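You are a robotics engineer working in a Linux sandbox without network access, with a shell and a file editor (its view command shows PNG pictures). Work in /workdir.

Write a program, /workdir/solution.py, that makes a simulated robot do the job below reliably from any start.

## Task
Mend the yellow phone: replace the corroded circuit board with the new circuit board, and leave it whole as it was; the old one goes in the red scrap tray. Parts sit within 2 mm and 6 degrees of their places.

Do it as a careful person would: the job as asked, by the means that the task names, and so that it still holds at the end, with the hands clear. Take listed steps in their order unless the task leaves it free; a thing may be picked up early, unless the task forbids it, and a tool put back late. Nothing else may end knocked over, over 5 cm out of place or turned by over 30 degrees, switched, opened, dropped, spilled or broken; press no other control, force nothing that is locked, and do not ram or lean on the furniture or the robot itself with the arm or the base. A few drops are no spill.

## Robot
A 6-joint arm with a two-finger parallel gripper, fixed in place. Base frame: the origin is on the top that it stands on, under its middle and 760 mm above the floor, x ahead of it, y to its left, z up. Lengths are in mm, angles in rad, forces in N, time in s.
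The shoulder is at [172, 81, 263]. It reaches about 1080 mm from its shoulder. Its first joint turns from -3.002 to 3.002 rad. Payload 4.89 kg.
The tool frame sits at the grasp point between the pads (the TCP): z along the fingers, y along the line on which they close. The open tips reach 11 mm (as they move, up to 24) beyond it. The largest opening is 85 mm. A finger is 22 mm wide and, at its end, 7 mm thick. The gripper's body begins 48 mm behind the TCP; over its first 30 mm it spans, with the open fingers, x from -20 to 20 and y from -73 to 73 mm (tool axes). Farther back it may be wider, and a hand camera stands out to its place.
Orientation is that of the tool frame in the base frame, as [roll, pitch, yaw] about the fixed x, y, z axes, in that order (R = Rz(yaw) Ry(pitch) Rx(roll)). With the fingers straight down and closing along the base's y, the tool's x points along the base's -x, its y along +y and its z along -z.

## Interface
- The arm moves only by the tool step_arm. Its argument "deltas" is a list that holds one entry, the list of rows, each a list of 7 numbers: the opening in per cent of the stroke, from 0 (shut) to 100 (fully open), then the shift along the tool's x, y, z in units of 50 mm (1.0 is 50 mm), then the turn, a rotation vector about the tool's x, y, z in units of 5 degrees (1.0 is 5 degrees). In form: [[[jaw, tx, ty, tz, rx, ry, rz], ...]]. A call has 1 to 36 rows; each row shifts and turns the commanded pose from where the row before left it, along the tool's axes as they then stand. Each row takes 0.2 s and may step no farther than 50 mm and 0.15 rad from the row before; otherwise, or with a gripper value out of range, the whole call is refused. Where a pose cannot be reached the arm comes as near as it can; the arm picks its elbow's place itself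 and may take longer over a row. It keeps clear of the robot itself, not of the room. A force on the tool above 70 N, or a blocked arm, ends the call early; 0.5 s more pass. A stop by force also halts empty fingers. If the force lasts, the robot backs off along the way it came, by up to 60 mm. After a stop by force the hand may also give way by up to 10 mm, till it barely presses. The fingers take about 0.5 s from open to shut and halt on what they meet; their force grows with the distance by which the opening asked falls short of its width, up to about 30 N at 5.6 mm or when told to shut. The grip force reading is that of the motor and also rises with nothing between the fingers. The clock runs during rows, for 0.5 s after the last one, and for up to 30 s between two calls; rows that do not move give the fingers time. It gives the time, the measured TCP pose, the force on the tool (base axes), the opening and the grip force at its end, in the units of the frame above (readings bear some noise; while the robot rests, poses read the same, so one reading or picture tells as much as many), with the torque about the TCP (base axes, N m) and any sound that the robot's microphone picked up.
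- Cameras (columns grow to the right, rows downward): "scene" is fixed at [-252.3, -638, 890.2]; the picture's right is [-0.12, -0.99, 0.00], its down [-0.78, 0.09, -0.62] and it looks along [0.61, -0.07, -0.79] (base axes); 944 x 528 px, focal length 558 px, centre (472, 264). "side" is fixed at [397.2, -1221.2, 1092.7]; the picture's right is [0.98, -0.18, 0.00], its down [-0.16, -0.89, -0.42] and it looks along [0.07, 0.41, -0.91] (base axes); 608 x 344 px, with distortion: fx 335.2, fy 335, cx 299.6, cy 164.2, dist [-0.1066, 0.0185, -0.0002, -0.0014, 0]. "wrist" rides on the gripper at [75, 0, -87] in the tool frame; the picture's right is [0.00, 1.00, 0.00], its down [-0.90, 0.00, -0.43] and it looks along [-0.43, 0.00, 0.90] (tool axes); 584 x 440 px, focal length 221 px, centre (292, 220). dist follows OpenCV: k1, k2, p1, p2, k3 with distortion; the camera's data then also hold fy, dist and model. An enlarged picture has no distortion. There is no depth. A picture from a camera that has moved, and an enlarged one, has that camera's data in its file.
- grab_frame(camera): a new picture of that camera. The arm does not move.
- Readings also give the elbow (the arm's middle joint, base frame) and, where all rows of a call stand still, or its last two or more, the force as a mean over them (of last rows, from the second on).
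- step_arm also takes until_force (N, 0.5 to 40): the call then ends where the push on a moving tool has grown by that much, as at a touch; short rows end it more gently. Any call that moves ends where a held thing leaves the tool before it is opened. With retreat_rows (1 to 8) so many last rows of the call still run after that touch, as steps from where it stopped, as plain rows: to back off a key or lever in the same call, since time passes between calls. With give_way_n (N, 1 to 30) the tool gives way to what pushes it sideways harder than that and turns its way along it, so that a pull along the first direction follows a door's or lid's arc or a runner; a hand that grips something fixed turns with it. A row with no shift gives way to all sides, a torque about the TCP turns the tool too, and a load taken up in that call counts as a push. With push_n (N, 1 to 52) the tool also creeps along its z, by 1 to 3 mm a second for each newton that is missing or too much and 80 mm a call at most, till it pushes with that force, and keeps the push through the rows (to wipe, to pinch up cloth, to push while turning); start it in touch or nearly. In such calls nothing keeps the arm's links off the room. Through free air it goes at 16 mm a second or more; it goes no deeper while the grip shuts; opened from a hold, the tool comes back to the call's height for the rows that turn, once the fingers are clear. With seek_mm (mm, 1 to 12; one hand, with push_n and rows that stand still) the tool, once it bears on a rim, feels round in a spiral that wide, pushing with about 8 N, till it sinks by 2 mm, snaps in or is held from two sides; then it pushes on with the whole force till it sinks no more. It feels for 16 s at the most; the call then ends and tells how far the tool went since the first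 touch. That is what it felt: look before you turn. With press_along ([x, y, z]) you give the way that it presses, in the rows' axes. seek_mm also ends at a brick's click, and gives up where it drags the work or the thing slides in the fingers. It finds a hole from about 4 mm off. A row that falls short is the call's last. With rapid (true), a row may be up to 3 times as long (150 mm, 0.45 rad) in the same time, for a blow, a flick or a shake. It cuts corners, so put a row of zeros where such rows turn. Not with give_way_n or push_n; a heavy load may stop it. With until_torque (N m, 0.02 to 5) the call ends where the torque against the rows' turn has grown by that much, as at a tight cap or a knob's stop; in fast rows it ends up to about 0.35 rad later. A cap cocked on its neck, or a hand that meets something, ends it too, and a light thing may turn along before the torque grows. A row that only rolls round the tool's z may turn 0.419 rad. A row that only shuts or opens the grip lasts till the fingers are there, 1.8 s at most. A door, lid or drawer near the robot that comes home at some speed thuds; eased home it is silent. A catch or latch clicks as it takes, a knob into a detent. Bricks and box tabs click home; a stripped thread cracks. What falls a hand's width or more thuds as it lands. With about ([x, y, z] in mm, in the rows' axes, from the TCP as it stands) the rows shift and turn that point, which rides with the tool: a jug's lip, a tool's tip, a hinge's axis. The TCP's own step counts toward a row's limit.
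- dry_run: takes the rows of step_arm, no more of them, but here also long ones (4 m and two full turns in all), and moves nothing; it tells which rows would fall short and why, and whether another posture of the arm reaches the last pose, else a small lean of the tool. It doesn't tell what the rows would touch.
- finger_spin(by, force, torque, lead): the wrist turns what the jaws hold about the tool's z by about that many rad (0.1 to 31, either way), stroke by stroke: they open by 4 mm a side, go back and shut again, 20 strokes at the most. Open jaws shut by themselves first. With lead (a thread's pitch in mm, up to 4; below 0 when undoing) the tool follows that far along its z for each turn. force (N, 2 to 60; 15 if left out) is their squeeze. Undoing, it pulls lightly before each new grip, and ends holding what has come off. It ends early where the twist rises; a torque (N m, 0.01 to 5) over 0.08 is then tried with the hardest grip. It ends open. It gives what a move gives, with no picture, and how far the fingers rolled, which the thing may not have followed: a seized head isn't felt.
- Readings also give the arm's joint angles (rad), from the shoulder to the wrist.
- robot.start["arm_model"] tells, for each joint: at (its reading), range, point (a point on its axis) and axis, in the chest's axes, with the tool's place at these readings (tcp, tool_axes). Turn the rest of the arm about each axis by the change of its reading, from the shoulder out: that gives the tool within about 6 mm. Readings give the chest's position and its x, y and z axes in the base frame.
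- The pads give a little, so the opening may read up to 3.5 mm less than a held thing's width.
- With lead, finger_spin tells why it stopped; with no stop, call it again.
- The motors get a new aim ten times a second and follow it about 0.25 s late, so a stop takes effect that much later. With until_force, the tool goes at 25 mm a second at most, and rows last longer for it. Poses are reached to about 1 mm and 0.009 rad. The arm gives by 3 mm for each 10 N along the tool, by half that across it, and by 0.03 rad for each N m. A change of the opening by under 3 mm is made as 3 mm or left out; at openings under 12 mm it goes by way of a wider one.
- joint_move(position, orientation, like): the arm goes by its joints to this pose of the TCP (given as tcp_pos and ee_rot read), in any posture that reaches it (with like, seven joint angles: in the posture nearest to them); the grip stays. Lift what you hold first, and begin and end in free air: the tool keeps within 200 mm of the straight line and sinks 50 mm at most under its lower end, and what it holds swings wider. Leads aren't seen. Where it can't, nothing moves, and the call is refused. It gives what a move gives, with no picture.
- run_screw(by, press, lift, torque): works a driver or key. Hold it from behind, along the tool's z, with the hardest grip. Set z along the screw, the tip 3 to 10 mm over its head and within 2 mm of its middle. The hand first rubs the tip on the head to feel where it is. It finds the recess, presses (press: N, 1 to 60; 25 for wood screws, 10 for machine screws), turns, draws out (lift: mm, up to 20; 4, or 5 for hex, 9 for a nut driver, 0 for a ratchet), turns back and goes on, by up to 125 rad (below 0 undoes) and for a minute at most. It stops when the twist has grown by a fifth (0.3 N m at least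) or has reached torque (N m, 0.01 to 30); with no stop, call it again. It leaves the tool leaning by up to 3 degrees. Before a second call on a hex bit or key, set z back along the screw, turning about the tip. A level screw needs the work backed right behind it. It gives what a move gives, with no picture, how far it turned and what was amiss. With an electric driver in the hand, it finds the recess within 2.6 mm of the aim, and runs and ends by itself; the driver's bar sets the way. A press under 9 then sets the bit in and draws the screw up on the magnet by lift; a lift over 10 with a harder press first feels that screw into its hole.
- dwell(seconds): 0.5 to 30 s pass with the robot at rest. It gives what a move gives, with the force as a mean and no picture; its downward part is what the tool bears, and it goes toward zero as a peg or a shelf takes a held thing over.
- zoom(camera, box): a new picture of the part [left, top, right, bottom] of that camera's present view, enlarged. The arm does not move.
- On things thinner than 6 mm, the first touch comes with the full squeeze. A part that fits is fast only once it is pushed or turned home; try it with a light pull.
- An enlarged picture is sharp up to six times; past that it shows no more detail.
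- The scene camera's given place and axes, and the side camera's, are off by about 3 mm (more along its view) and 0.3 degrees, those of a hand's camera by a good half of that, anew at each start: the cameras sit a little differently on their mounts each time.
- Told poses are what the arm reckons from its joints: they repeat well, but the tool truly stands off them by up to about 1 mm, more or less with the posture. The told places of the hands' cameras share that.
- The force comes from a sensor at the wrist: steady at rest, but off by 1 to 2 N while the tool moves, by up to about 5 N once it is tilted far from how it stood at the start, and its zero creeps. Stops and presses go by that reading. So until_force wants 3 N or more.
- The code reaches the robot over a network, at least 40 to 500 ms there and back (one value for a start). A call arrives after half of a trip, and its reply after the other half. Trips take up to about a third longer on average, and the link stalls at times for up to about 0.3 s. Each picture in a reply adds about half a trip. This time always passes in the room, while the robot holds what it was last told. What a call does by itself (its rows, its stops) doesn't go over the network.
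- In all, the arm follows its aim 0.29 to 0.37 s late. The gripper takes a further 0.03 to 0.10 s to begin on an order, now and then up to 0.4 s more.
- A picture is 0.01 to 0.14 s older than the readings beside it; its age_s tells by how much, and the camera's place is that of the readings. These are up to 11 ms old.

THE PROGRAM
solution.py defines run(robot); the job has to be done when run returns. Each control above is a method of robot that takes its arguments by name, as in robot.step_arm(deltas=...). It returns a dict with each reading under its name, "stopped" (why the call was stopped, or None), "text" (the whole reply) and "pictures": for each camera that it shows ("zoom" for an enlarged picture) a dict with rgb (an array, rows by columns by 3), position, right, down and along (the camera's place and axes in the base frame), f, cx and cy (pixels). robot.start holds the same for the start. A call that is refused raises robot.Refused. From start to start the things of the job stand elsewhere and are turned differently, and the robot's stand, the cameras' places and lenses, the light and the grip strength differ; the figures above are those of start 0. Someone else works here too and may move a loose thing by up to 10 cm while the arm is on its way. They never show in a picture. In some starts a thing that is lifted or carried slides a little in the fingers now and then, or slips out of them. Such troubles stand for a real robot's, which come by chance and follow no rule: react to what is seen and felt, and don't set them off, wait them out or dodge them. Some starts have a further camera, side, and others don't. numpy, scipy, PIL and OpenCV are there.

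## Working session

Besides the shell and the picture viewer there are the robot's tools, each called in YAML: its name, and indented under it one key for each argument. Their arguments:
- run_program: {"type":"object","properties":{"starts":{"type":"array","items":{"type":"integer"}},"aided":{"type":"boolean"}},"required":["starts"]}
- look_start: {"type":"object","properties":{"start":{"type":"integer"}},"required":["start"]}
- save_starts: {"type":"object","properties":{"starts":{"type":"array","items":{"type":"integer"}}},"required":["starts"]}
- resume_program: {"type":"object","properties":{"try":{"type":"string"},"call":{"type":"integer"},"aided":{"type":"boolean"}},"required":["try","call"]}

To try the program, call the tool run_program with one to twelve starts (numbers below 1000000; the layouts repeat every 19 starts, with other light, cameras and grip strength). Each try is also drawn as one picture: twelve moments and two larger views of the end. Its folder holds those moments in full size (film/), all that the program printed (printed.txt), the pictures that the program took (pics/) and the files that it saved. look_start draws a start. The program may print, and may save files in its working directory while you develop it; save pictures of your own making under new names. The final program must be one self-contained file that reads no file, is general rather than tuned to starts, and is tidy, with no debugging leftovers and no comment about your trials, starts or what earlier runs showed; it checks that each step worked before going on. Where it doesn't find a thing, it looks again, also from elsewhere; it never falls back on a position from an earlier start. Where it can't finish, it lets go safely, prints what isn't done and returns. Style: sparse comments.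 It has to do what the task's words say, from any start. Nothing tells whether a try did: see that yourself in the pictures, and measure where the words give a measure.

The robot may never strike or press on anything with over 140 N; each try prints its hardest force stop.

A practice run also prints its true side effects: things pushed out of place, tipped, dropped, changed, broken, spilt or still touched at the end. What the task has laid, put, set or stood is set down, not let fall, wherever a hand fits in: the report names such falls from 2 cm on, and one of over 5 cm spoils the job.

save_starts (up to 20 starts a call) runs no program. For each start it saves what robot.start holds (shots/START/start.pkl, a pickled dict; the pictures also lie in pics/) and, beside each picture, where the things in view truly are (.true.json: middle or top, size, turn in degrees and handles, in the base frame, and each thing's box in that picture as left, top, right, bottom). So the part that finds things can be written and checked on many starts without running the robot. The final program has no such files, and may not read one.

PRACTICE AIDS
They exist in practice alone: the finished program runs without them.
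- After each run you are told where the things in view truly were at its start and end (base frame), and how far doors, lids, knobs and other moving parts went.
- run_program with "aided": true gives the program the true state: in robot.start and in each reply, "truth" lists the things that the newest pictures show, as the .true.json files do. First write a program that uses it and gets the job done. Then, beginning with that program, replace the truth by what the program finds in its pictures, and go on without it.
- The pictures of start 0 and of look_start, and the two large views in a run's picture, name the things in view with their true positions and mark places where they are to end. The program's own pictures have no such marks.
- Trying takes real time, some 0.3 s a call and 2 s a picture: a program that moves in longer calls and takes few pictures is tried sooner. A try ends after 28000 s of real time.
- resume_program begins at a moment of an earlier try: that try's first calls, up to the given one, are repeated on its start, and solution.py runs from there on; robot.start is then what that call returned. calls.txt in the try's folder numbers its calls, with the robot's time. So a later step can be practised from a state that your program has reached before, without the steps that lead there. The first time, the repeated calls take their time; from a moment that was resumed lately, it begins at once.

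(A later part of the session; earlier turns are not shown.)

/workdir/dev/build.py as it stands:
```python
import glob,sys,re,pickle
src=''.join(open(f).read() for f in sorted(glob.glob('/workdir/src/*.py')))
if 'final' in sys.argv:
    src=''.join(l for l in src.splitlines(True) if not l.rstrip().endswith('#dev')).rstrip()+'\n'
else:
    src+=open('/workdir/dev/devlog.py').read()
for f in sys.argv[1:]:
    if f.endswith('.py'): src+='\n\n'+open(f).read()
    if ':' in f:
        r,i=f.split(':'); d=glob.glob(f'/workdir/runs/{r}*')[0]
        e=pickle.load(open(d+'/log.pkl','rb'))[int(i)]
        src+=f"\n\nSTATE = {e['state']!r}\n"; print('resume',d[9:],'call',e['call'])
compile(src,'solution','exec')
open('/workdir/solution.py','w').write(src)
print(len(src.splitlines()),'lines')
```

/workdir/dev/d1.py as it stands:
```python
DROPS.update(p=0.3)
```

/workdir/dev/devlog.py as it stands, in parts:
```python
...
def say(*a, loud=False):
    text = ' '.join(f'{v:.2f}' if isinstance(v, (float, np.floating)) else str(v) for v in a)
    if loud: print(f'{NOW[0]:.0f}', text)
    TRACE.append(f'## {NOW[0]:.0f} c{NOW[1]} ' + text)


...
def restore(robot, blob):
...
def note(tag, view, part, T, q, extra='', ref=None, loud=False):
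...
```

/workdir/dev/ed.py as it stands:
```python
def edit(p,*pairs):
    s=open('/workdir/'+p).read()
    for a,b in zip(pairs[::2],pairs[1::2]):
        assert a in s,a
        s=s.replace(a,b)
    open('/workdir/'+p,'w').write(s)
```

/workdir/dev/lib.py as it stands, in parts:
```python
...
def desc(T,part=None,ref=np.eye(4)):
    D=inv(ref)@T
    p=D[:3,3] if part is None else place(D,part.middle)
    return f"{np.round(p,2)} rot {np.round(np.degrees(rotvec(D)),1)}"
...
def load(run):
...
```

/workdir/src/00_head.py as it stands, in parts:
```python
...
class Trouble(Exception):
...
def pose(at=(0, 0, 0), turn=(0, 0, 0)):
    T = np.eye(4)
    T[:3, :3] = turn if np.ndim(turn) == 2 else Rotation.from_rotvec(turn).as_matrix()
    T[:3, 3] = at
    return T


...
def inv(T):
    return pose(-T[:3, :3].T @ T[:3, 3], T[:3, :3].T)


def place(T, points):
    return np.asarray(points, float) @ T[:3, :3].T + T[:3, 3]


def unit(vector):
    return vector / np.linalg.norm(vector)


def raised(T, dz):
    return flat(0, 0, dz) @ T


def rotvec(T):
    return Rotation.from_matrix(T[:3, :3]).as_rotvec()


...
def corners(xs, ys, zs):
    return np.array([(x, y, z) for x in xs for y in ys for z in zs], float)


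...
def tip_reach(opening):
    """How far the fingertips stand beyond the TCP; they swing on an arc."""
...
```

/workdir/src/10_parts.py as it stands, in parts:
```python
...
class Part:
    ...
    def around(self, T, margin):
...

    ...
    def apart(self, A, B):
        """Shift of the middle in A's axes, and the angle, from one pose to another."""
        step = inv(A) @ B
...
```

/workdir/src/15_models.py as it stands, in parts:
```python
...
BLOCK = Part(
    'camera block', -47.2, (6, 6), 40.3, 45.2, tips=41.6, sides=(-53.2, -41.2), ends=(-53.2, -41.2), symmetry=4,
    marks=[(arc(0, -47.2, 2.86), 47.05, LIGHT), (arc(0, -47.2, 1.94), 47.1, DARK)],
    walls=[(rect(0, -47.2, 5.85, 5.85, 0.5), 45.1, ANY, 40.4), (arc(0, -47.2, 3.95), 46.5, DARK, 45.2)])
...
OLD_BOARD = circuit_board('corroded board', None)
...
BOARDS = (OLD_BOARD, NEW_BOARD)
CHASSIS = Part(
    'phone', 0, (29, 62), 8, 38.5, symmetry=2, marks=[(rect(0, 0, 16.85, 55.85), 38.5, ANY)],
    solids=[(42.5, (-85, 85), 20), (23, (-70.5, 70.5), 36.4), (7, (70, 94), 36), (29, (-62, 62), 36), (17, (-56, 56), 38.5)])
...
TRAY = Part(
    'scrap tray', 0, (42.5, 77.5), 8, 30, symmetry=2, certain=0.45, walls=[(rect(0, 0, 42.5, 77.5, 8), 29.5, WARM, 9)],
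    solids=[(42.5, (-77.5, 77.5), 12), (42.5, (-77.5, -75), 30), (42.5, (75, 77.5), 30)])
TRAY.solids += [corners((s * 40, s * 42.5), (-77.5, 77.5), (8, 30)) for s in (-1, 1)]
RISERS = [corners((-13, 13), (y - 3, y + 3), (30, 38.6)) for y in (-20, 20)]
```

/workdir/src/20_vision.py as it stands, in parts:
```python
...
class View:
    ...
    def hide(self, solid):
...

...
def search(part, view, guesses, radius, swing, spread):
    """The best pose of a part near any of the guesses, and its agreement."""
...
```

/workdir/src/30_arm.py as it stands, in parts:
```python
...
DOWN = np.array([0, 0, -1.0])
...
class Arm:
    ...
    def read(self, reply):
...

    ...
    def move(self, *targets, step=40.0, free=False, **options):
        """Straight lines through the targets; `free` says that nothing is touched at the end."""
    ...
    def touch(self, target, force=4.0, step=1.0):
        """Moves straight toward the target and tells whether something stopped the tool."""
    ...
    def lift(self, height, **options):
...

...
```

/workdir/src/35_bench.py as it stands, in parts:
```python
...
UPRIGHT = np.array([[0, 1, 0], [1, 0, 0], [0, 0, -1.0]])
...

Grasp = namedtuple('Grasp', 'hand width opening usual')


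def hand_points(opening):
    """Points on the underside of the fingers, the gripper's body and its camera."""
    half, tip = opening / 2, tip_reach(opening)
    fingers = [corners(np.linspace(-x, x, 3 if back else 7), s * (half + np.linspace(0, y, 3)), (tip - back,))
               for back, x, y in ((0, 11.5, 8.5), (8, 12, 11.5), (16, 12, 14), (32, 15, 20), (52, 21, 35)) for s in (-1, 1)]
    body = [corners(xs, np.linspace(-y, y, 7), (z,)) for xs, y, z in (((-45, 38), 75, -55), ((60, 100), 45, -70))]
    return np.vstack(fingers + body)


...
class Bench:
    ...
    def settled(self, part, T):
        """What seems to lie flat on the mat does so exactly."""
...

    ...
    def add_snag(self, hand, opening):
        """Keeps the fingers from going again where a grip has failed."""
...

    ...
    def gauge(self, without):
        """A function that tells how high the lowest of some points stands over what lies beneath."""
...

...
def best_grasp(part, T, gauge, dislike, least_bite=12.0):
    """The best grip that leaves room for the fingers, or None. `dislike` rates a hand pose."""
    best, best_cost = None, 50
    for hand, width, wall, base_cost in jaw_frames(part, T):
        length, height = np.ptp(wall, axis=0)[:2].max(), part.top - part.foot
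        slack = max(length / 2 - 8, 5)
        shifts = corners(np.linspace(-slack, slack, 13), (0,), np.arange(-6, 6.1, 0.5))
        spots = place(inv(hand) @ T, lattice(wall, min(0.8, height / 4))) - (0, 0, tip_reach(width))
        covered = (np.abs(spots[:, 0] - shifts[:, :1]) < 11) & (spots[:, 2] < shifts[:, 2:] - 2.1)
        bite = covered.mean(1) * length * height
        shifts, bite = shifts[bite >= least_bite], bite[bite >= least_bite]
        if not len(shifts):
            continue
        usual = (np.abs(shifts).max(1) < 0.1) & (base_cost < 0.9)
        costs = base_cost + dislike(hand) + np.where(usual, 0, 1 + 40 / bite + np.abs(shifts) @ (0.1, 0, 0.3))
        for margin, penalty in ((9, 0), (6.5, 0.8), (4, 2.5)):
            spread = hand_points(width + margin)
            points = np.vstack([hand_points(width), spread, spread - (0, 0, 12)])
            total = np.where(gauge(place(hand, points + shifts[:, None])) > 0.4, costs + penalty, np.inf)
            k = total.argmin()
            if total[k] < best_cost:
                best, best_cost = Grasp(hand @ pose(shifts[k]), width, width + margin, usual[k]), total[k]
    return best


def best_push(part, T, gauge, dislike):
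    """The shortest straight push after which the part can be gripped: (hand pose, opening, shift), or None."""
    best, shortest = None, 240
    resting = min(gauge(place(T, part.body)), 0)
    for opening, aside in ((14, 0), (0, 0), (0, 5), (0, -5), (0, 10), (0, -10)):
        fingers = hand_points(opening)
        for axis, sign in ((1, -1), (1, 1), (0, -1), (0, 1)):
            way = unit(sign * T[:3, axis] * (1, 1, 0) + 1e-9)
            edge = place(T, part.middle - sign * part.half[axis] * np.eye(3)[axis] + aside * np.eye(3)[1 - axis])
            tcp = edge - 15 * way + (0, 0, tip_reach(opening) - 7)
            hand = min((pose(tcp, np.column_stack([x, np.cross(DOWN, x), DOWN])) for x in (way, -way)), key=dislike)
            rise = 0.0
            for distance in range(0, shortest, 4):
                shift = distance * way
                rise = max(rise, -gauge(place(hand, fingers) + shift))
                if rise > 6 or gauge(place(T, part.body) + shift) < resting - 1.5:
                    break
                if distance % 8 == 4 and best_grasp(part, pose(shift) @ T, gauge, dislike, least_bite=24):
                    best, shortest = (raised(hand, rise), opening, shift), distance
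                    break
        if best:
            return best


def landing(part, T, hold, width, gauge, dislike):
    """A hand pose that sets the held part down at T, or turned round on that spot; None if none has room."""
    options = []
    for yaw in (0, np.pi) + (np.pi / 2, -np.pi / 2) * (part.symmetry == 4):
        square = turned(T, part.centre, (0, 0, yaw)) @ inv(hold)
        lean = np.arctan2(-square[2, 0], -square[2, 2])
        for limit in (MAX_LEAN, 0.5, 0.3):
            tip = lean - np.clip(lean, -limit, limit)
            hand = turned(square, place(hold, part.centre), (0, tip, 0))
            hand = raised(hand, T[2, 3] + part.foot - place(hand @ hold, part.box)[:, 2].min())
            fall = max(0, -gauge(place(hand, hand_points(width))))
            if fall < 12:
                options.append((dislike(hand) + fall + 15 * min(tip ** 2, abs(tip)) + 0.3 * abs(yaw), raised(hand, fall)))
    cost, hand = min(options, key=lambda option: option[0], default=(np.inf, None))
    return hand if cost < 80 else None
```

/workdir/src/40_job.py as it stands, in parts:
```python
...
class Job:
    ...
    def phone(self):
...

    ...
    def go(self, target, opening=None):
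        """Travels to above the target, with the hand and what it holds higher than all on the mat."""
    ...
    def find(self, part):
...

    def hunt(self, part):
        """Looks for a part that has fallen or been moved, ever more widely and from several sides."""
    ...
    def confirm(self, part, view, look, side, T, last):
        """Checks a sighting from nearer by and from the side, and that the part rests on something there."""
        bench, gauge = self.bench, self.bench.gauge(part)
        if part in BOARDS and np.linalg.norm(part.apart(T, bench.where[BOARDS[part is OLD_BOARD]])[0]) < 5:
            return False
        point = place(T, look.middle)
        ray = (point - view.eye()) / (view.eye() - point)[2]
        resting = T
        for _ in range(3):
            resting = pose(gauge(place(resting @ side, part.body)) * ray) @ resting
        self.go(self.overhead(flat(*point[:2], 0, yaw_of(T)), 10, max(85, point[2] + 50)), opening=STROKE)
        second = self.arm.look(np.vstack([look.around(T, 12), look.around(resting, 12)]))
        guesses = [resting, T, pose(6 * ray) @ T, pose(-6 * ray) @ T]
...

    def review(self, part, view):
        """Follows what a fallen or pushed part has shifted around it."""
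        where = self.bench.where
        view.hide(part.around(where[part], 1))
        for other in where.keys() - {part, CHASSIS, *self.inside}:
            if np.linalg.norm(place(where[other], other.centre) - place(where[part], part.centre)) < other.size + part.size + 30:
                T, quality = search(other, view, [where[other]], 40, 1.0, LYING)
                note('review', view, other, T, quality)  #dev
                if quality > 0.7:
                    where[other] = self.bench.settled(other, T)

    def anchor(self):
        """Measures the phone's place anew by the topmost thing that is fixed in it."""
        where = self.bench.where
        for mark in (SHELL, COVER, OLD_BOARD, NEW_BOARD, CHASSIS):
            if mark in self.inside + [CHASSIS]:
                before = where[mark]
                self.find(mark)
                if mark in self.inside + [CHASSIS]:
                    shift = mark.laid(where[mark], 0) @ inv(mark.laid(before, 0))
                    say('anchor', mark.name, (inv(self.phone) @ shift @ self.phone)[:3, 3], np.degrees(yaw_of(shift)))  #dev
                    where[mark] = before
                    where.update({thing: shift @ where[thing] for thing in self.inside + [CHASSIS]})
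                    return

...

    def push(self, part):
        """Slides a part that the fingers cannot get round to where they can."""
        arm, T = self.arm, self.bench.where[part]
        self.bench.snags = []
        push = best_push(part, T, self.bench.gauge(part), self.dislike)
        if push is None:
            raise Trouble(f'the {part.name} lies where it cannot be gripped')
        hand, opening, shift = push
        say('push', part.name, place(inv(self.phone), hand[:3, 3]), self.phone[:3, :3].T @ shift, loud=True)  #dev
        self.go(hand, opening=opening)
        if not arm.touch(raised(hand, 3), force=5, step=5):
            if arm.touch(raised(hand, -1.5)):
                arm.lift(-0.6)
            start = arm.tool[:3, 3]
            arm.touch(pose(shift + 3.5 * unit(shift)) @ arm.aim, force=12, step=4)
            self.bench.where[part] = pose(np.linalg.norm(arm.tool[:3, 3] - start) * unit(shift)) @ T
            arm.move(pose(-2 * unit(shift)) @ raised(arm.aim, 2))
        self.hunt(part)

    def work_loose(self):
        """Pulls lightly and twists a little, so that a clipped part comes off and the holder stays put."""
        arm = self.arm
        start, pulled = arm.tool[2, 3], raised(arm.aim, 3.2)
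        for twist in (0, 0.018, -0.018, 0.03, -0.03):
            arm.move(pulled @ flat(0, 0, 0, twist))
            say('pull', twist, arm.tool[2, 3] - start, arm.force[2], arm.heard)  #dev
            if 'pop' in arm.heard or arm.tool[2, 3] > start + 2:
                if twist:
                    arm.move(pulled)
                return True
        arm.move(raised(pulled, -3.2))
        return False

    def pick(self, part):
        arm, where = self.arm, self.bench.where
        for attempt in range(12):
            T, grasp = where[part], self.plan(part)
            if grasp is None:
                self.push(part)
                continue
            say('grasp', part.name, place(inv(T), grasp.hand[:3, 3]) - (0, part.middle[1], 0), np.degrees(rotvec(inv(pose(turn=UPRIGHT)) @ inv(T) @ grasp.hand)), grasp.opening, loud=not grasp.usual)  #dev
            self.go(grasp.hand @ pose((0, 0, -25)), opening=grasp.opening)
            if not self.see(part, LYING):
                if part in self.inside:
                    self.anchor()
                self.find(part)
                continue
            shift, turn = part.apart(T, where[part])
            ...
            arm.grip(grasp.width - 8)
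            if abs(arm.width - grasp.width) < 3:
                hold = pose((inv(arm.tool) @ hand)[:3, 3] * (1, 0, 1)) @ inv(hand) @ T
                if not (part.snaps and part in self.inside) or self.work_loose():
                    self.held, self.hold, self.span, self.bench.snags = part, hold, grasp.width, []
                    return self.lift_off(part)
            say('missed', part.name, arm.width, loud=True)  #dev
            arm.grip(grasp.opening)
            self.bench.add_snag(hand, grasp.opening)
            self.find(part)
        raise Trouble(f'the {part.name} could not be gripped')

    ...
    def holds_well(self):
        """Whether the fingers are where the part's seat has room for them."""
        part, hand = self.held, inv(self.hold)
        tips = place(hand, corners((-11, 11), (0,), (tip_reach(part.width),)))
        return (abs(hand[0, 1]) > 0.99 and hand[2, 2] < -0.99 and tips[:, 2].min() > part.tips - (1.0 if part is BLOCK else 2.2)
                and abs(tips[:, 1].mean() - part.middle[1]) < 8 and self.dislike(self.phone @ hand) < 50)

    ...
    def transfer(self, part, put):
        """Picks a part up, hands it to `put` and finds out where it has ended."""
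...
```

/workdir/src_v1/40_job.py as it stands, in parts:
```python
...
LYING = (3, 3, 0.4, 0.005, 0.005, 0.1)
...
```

View /tmp/m.png

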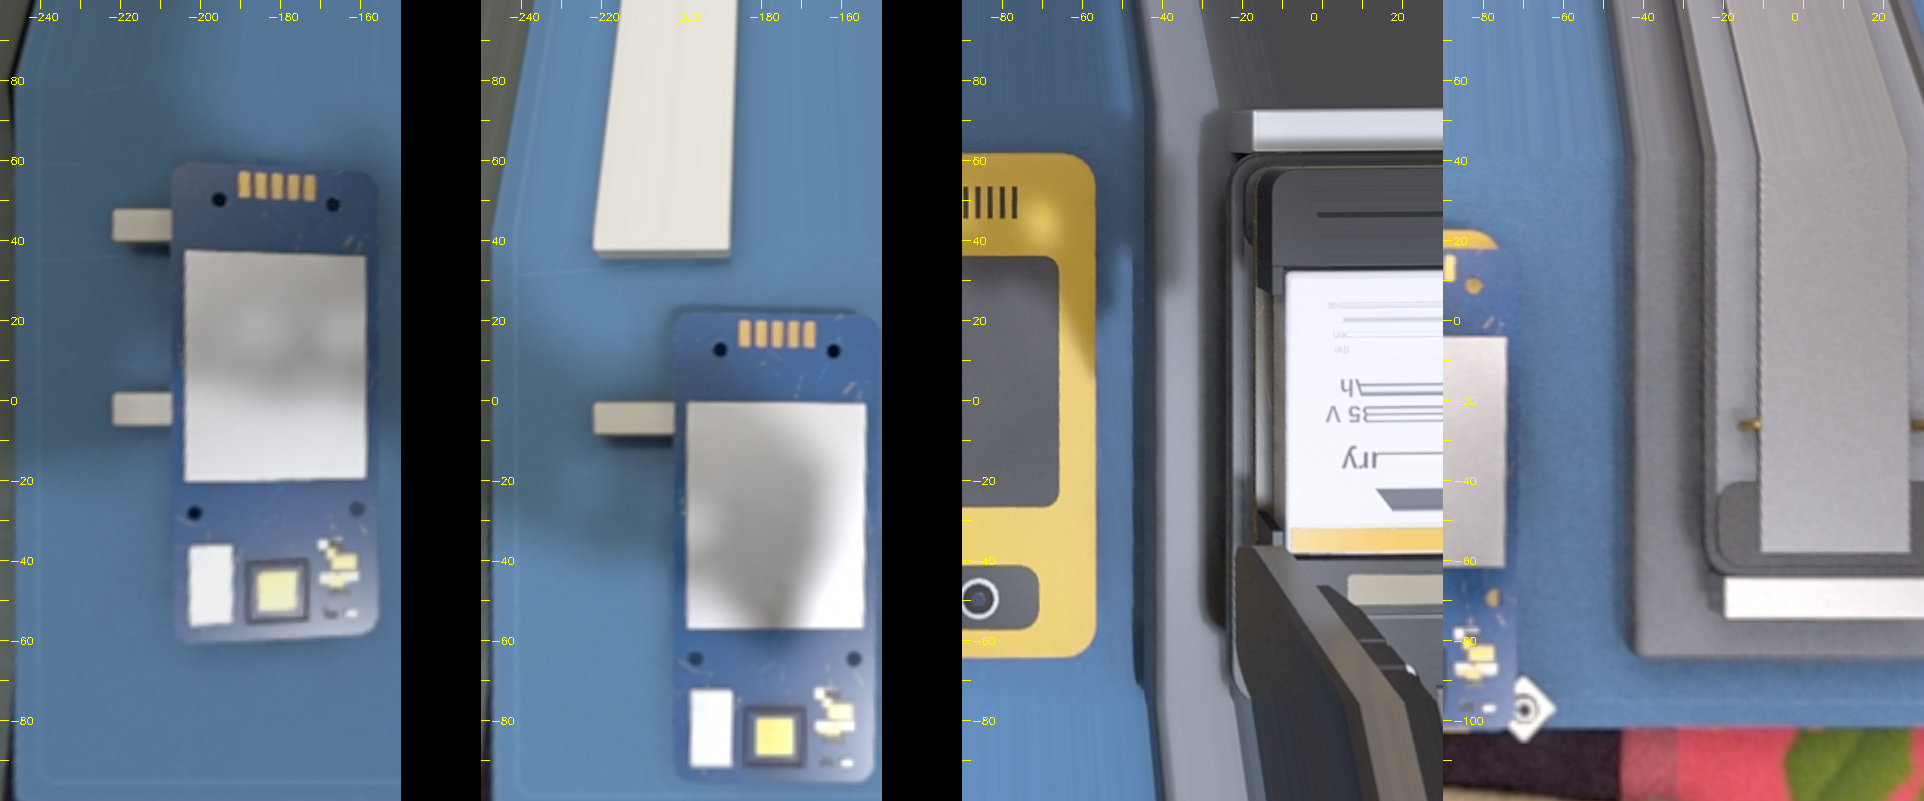

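```bash
cd /workdir && python - <<'E'
exec(open('dev/ed.py').read())
edit('src/15_models.py',
"RISERS = [corners((-13, 13), (y - 3, y + 3), (30, 38.6)) for y in (-20, 20)]",
"RISERS = [corners((-17, 17), (y - 4, y + 4), (30, 38.6)) for y in (-2, 44)]")
edit('src/35_bench.py',
'''    fingers = [corners(np.linspace(-x, x, 3 if back else 7), s * (half + np.linspace(0, y, 3)), (tip - back,))
               for back, x, y in ((0, 11.5, 8.5), (8, 12, 11.5), (16, 12, 14), (32, 15, 20), (52, 21, 35)) for s in (-1, 1)]
''','''    profile = (0, 11.5, 9), (2.5, 12, 11.5), (6, 12, 13), (12, 12, 14), (20, 13, 16), (32, 15, 21), (52, 21, 35)
    fingers = [corners(np.linspace(-x, x, 3 if back else 7), s * (half + np.linspace(0, y, 3)), (tip - back,))
               for back, x, y in profile for s in (-1, 1)]
''',
"slack = max(length / 2 - 8, 5)","slack = max(length / 2 - 8, 7)",
"covered = (np.abs(spots[:, 0] - shifts[:, :1]) < 11) & (spots[:, 2] < shifts[:, 2:] - 2.1)",
"covered = (np.abs(spots[:, 0] - shifts[:, :1]) < 11) * np.clip((shifts[:, 2:] - spots[:, 2] - 1.5) / 2, 0, 1)",
)
s=open('src/35_bench.py').read()
a=s.index('def best_push'); b=s.index('def landing')
s=s[:a]+'''def best_push(part, T, gauge, dislike):
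    """The shortest straight push after which the part can be gripped, or None."""
    best, shortest = None, 240
    body, centre = place(T, part.body), place(T, part.centre)
    resting = min(gauge(body), 0)
    heading = max((T[:2, k] for k in (1, 0, 2)), key=lambda axis: round(np.hypot(*axis), 1)) @ (1, 1j)
    ways = [np.array([np.cos(a), np.sin(a), 0]) for a in np.angle(heading) + np.arange(0, 6, np.pi / (4 if part is BLOCK else 2))]
    for opening, aside in ((14, 0), (0, 0), (0, 5), (0, -5), (0, 10), (0, -10))[part is BLOCK:]:
        fingers = hand_points(opening)
        for way in ways:
            tcp = centre + (((body - centre) @ way).min() - 14) * way + aside * np.cross(way, DOWN)
            tcp[2] = place(T, part.middle)[2] + tip_reach(opening) - 7
            hand = min((pose(tcp, np.column_stack([x, np.cross(DOWN, x), DOWN])) for x in (way, -way)), key=dislike)
            rises = [0.0]
            for distance in range(0, shortest, 4):
                shift = distance * way
                rises.append(-gauge(place(hand, fingers) + shift))
                if max(rises) > 6 or gauge(body + shift) < resting - 1:
                    break
                if distance % 8 == 4 and best_grasp(part, pose(shift) @ T, gauge, dislike, least_bite=20):
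                    grounded = rises[1] > max(rises) - 0.3
                    best, shortest = Push(raised(hand, max(rises) + (-1.5 if grounded else 0.4)), opening, shift), distance
                    break
        if best:
            return best


'''+s[b:]
s=s.replace("Grasp = namedtuple('Grasp', 'hand width opening usual')\n","Grasp = namedtuple('Grasp', 'hand width opening usual')\nPush = namedtuple('Push', 'hand opening shift')\n")
open('src/35_bench.py','w').write(s)
s=open('src/40_job.py').read()
a=s.index('    def push(self'); b=s.index('    def work_loose')
s=s[:a]+'''    def make_room(self, part):
        """Slides a part that the fingers cannot get round, or else takes its nearest neighbour away."""
        bench = self.bench
        push = best_push(part, bench.where[part], bench.gauge(part), self.dislike)
        if push:
            return self.slide(part, *push)
        for other in self.neighbours(part):
            if other not in (TRAY, *BOARDS) and self.plan(other):
                say('clear away', other.name, loud=True)  #dev
                self.transfer(other, self.park)
                return self.hunt(part)
        if not bench.snags:
            raise Trouble(f'the {part.name} lies where it cannot be gripped')
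        bench.snags = []

    def slide(self, part, hand, opening, shift):
        arm, way = self.arm, unit(shift)
        say('push', part.name, place(inv(self.phone), hand[:3, 3]).round(), (self.phone[:3, :3].T @ shift).round(), loud=True)  #dev
        self.go(hand, opening=opening)
        if not arm.touch(raised(hand, 4), force=5, step=5):
            if arm.touch(hand):
                arm.lift(-0.6)
            start = arm.tool[:3, 3]
            arm.touch(pose(shift + 5 * way) @ arm.aim, force=8, step=4)
            self.bench.where[part] = pose(((arm.tool[:3, 3] - start) @ way - 3) * way) @ self.bench.where[part]
            arm.move(pose(-2 * way) @ raised(arm.aim, 2))
        self.hunt(part)

'''+s[b:]
a=s.index('    def review(self'); b=s.index('    def anchor')
s=s[:a]+'''    def is_twin(self, part, T):
        """Whether what was taken for one board is the other."""
        return part in BOARDS and np.linalg.norm(part.apart(T, self.bench.where[BOARDS[part is OLD_BOARD]])[0]) < 5

    def neighbours(self, part):
        """The loose things near a part, nearest first."""
        where = self.bench.where
        centre = lambda thing: place(where[thing], thing.centre)
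        gap = lambda other: np.linalg.norm(centre(other) - centre(part)) - other.size - part.size
        return sorted((other for other in where.keys() - {part, CHASSIS, *self.inside} if gap(other) < 30), key=gap)

    def review(self, part, view):
        """Follows the things around a part, which may have been shifted too."""
        where = self.bench.where
        view.hide(part.around(where[part], 1))
        for other in self.neighbours(part):
            for radius, swing in ((10, 0.3), (110, 1.0)):
                T, quality = search(other, view, [where[other]], radius, swing, LYING)
                note('review', view, other, T, quality)  #dev
                if quality > 0.75 and not self.is_twin(other, T):
                    where[other] = self.bench.settled(other, T)
                    break

'''+s[b:]
open('src/40_job.py','w').write(s)
edit('src/40_job.py',
"                self.push(part)\n","                self.make_room(part)\n",
"        if part in BOARDS and np.linalg.norm(part.apart(T, bench.where[BOARDS[part is OLD_BOARD]])[0]) < 5:\n","        if self.is_twin(part, T):\n",
'''            self.bench.add_snag(hand, grasp.opening)
            self.find(part)
''','''            self.bench.add_snag(hand, grasp.opening)
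            self.hunt(part)
''',
"abs(tips[:, 1].mean() - part.middle[1]) < 8 and","abs(tips[:, 1].mean() - part.middle[1]) < max(8, part.half[1] / 2.2) and")
E
cat > dev/st.py <<'E'
exec(open('/workdir/dev/lib.py').read())
exec(open('/workdir/dev/devlog.py').read())
import pickle as pk
class Rb:
    def __init__(s): s.start=pk.load(open('/workdir/shots/1/start.pkl','rb'))
def state(run,i):
    e=load(run+'/')[i]; job=restore(Rb(),e['state'])
    if e['part'] in job.bench.where: job.bench.where[e['part']]=job.bench.settled(e['part'],e['T'])
    return job,e
def plan(job,part):
    t=time.time(); T=job.bench.where[part]; P=job.phone; g=job.plan(part)
    print(part.name,desc(T,part,P))
    if g: print('  grasp',place(inv(T),g.hand[:3,3])-(0,part.middle[1],0),np.degrees(rotvec(inv(pose(turn=UPRIGHT))@inv(T)@g.hand)),g.opening,g.usual)
    else:
        p=best_push(part,T,job.bench.gauge(part),job.dislike)
        print('  push',p and (place(inv(P),p.hand[:3,3]),p.opening,P[:3,:3].T@p.shift))
    print('  ',round(time.time()-t,1),'s')
E
cat > /tmp/t6.py <<'E'
exec(open('/workdir/dev/st.py').read())
for run in ('029_start0','029_start1','029_start3','029_start5','029_start6','029_start7','029_start9'):
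    L=load(run+'/'); last=None
    for i,e in enumerate(L):
        if e['tag']=='hunt' and e['q']>0.8 and e['part'] is not last:
            last=e['part']; job,e=state(run,i); job.bench.snags=[]
            if e['part'] in job.inside: job.inside.remove(e['part'])
            print(run[4:],i,end=' '); plan(job,e['part'])
job,e=state('029_start7',len(load('029_start7/'))-2); plan(job,BLOCK)
E
python /tmp/t6.py | paste - - - | cut -c1-210
```

```text
start0 10 shell [-79.88   0.45  22.  ] rot [ 0.   0.  -0.3]	  push (array([-80.33, -75.55,  39.43]), 14, array([ 0.31, 52.  ,  0.  ]))	   0.8 s
start0 24 camera cover [ 73.76 -54.48  15.4 ] rot [ 0.   0.  -1.4]	  grasp [ 0.   -3.05 64.45] [ -0.  -0. -90.] 46.9 False	   0.1 s
start0 42 camera block [-53.17 -72.41  12.9 ] rot [ 0.   0.  -0.8]	  grasp [-2.33  0.   65.15] [ -0.  -0. -90.] 21.0 False	   0.1 s
start0 58 loudspeaker [119.93  99.85  15.4 ] rot [0.  0.  0.2]	  grasp [ 0.   -0.   62.46] [0. 0. 0.] 60.0 True	   0.1 s
start1 10 shell [-48.72   0.91  38.47] rot [ -0.6 -44.8  -0.6]	  push (array([-42.84,  76.95,  55.65]), 0, array([ -0.95, -75.99,   0.  ]))	   1.2 s
start1 55 camera block [-70.49 -80.23  12.9 ] rot [ 0.   0.  -1.1]	  grasp [ 0.    0.   65.65] [0. 0. 0.] 21 True	   0.1 s
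start1 76 shell [-135.52   73.93   22.  ] rot [0.  0.  2.1]	  grasp [ 0.   -0.   57.03] [0. 0. 0.] 67 True	   0.1 s
start3 12 battery [73.84  9.62 14.  ] rot [0.  0.  0.6]	  grasp [ 0.   -0.   61.43] [ -0.  -0. -90.] 67 False	   0.1 s
start3 26 corroded board [104.37  -0.45  16.03] rot [-0.8 -0.   0.8]	  push (array([143.87,   0.07,  32.53]), 14, array([-4.  , -0.05,  0.  ]))	   0.1 s
start3 45 new board [-180.83   -0.62   15.18] rot [ 0.5 12.7  0. ]	  push (array([-175.99,   72.44,   33.19]), 0, array([ -0.01, -76.  ,   0.  ]))	   1.0 s
start3 91 camera cover [ 85.98 -59.27  15.4 ] rot [0. 0. 0.]	  grasp [ 0.    0.   62.46] [0. 0. 0.] 60.0 True	   0.1 s
start3 109 shell [-61.59   0.28  31.18] rot [  0.1 -18.4  -0.3]	  push (array([-59.79, -75.76,  48.61]), 14, array([ 0.15, 28.  ,  0.  ]))	   0.4 s
start5 10 shell [-71.37   0.99  29.64] rot [  0.3 -14.6   1.1]	  grasp [ 0.    0.   63.03] [ 0.  0. -0.] 67 False	   0.1 s
start5 25 camera block [ -2.61 -48.3   47.61] rot [ 1.9 -4.1  0.8]	  grasp [ 0.   -0.   65.65] [-0.  0. -0.] 21 True	   0.1 s
start5 45 loudspeaker [90.75 71.16 16.17] rot [ 1.9 -0.9  5.5]	  grasp [ 0.    0.   62.46] [ 0. -0. -0.] 60.0 True	   0.1 s
start6 10 shell [-86.07  -0.16  22.  ] rot [0.  0.  0.1]	  grasp [ 0.    0.   63.03] [0. 0. 0.] 67 False	   0.1 s
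start7 14 loudspeaker [ 2.95 44.51 50.75] rot [11.  -0.1 -0.2]	  grasp [ 0.   -0.   62.46] [-0. -0. -0.] 60.0 True	   0.1 s
start7 21 camera cover [ 92.09 -61.76  15.4 ] rot [ 0.   0.  -0.7]	  grasp [-0.   -0.   62.46] [0. 0. 0.] 60.0 True	   0.1 s
start7 34 new board [-95.63   0.54  23.63] rot [-0.1 -0.2 -0.3]	  push (array([-96.05, -72.46,  44.53]), 14, array([ 0.21, 36.  ,  0.  ]))	   0.5 s
start9 14 loudspeaker [44.18 60.55 31.74] rot [-13.5  36.7 -16.6]	  grasp [ 0.   -6.88 63.38] [ 0.   17.85  0.  ] 60.0 False	   0.2 s
start9 24 camera block [-52.3  -73.36  12.9 ] rot [ 0.   0.  -3.1]	  grasp [-3.5  -0.   65.15] [ -0.  -0. -90.] 21.0 False	   0.1 s
camera block [-68.4  -99.42  12.9 ] rot [ 0.   0.  43.6]	  push (array([-57.85, -77.18,  30.29]), 0, array([ -0.29, -12.  ,   0.  ]))	   0.9 s
```

```bash
cd /workdir && echo "DROPS.update({'p':0.3,'new board':0.6,'corroded board':0.6,'shell':0.15})" > dev/d1.py; python dev/build.py dev/d1.py
```

```text
1531 lines
```

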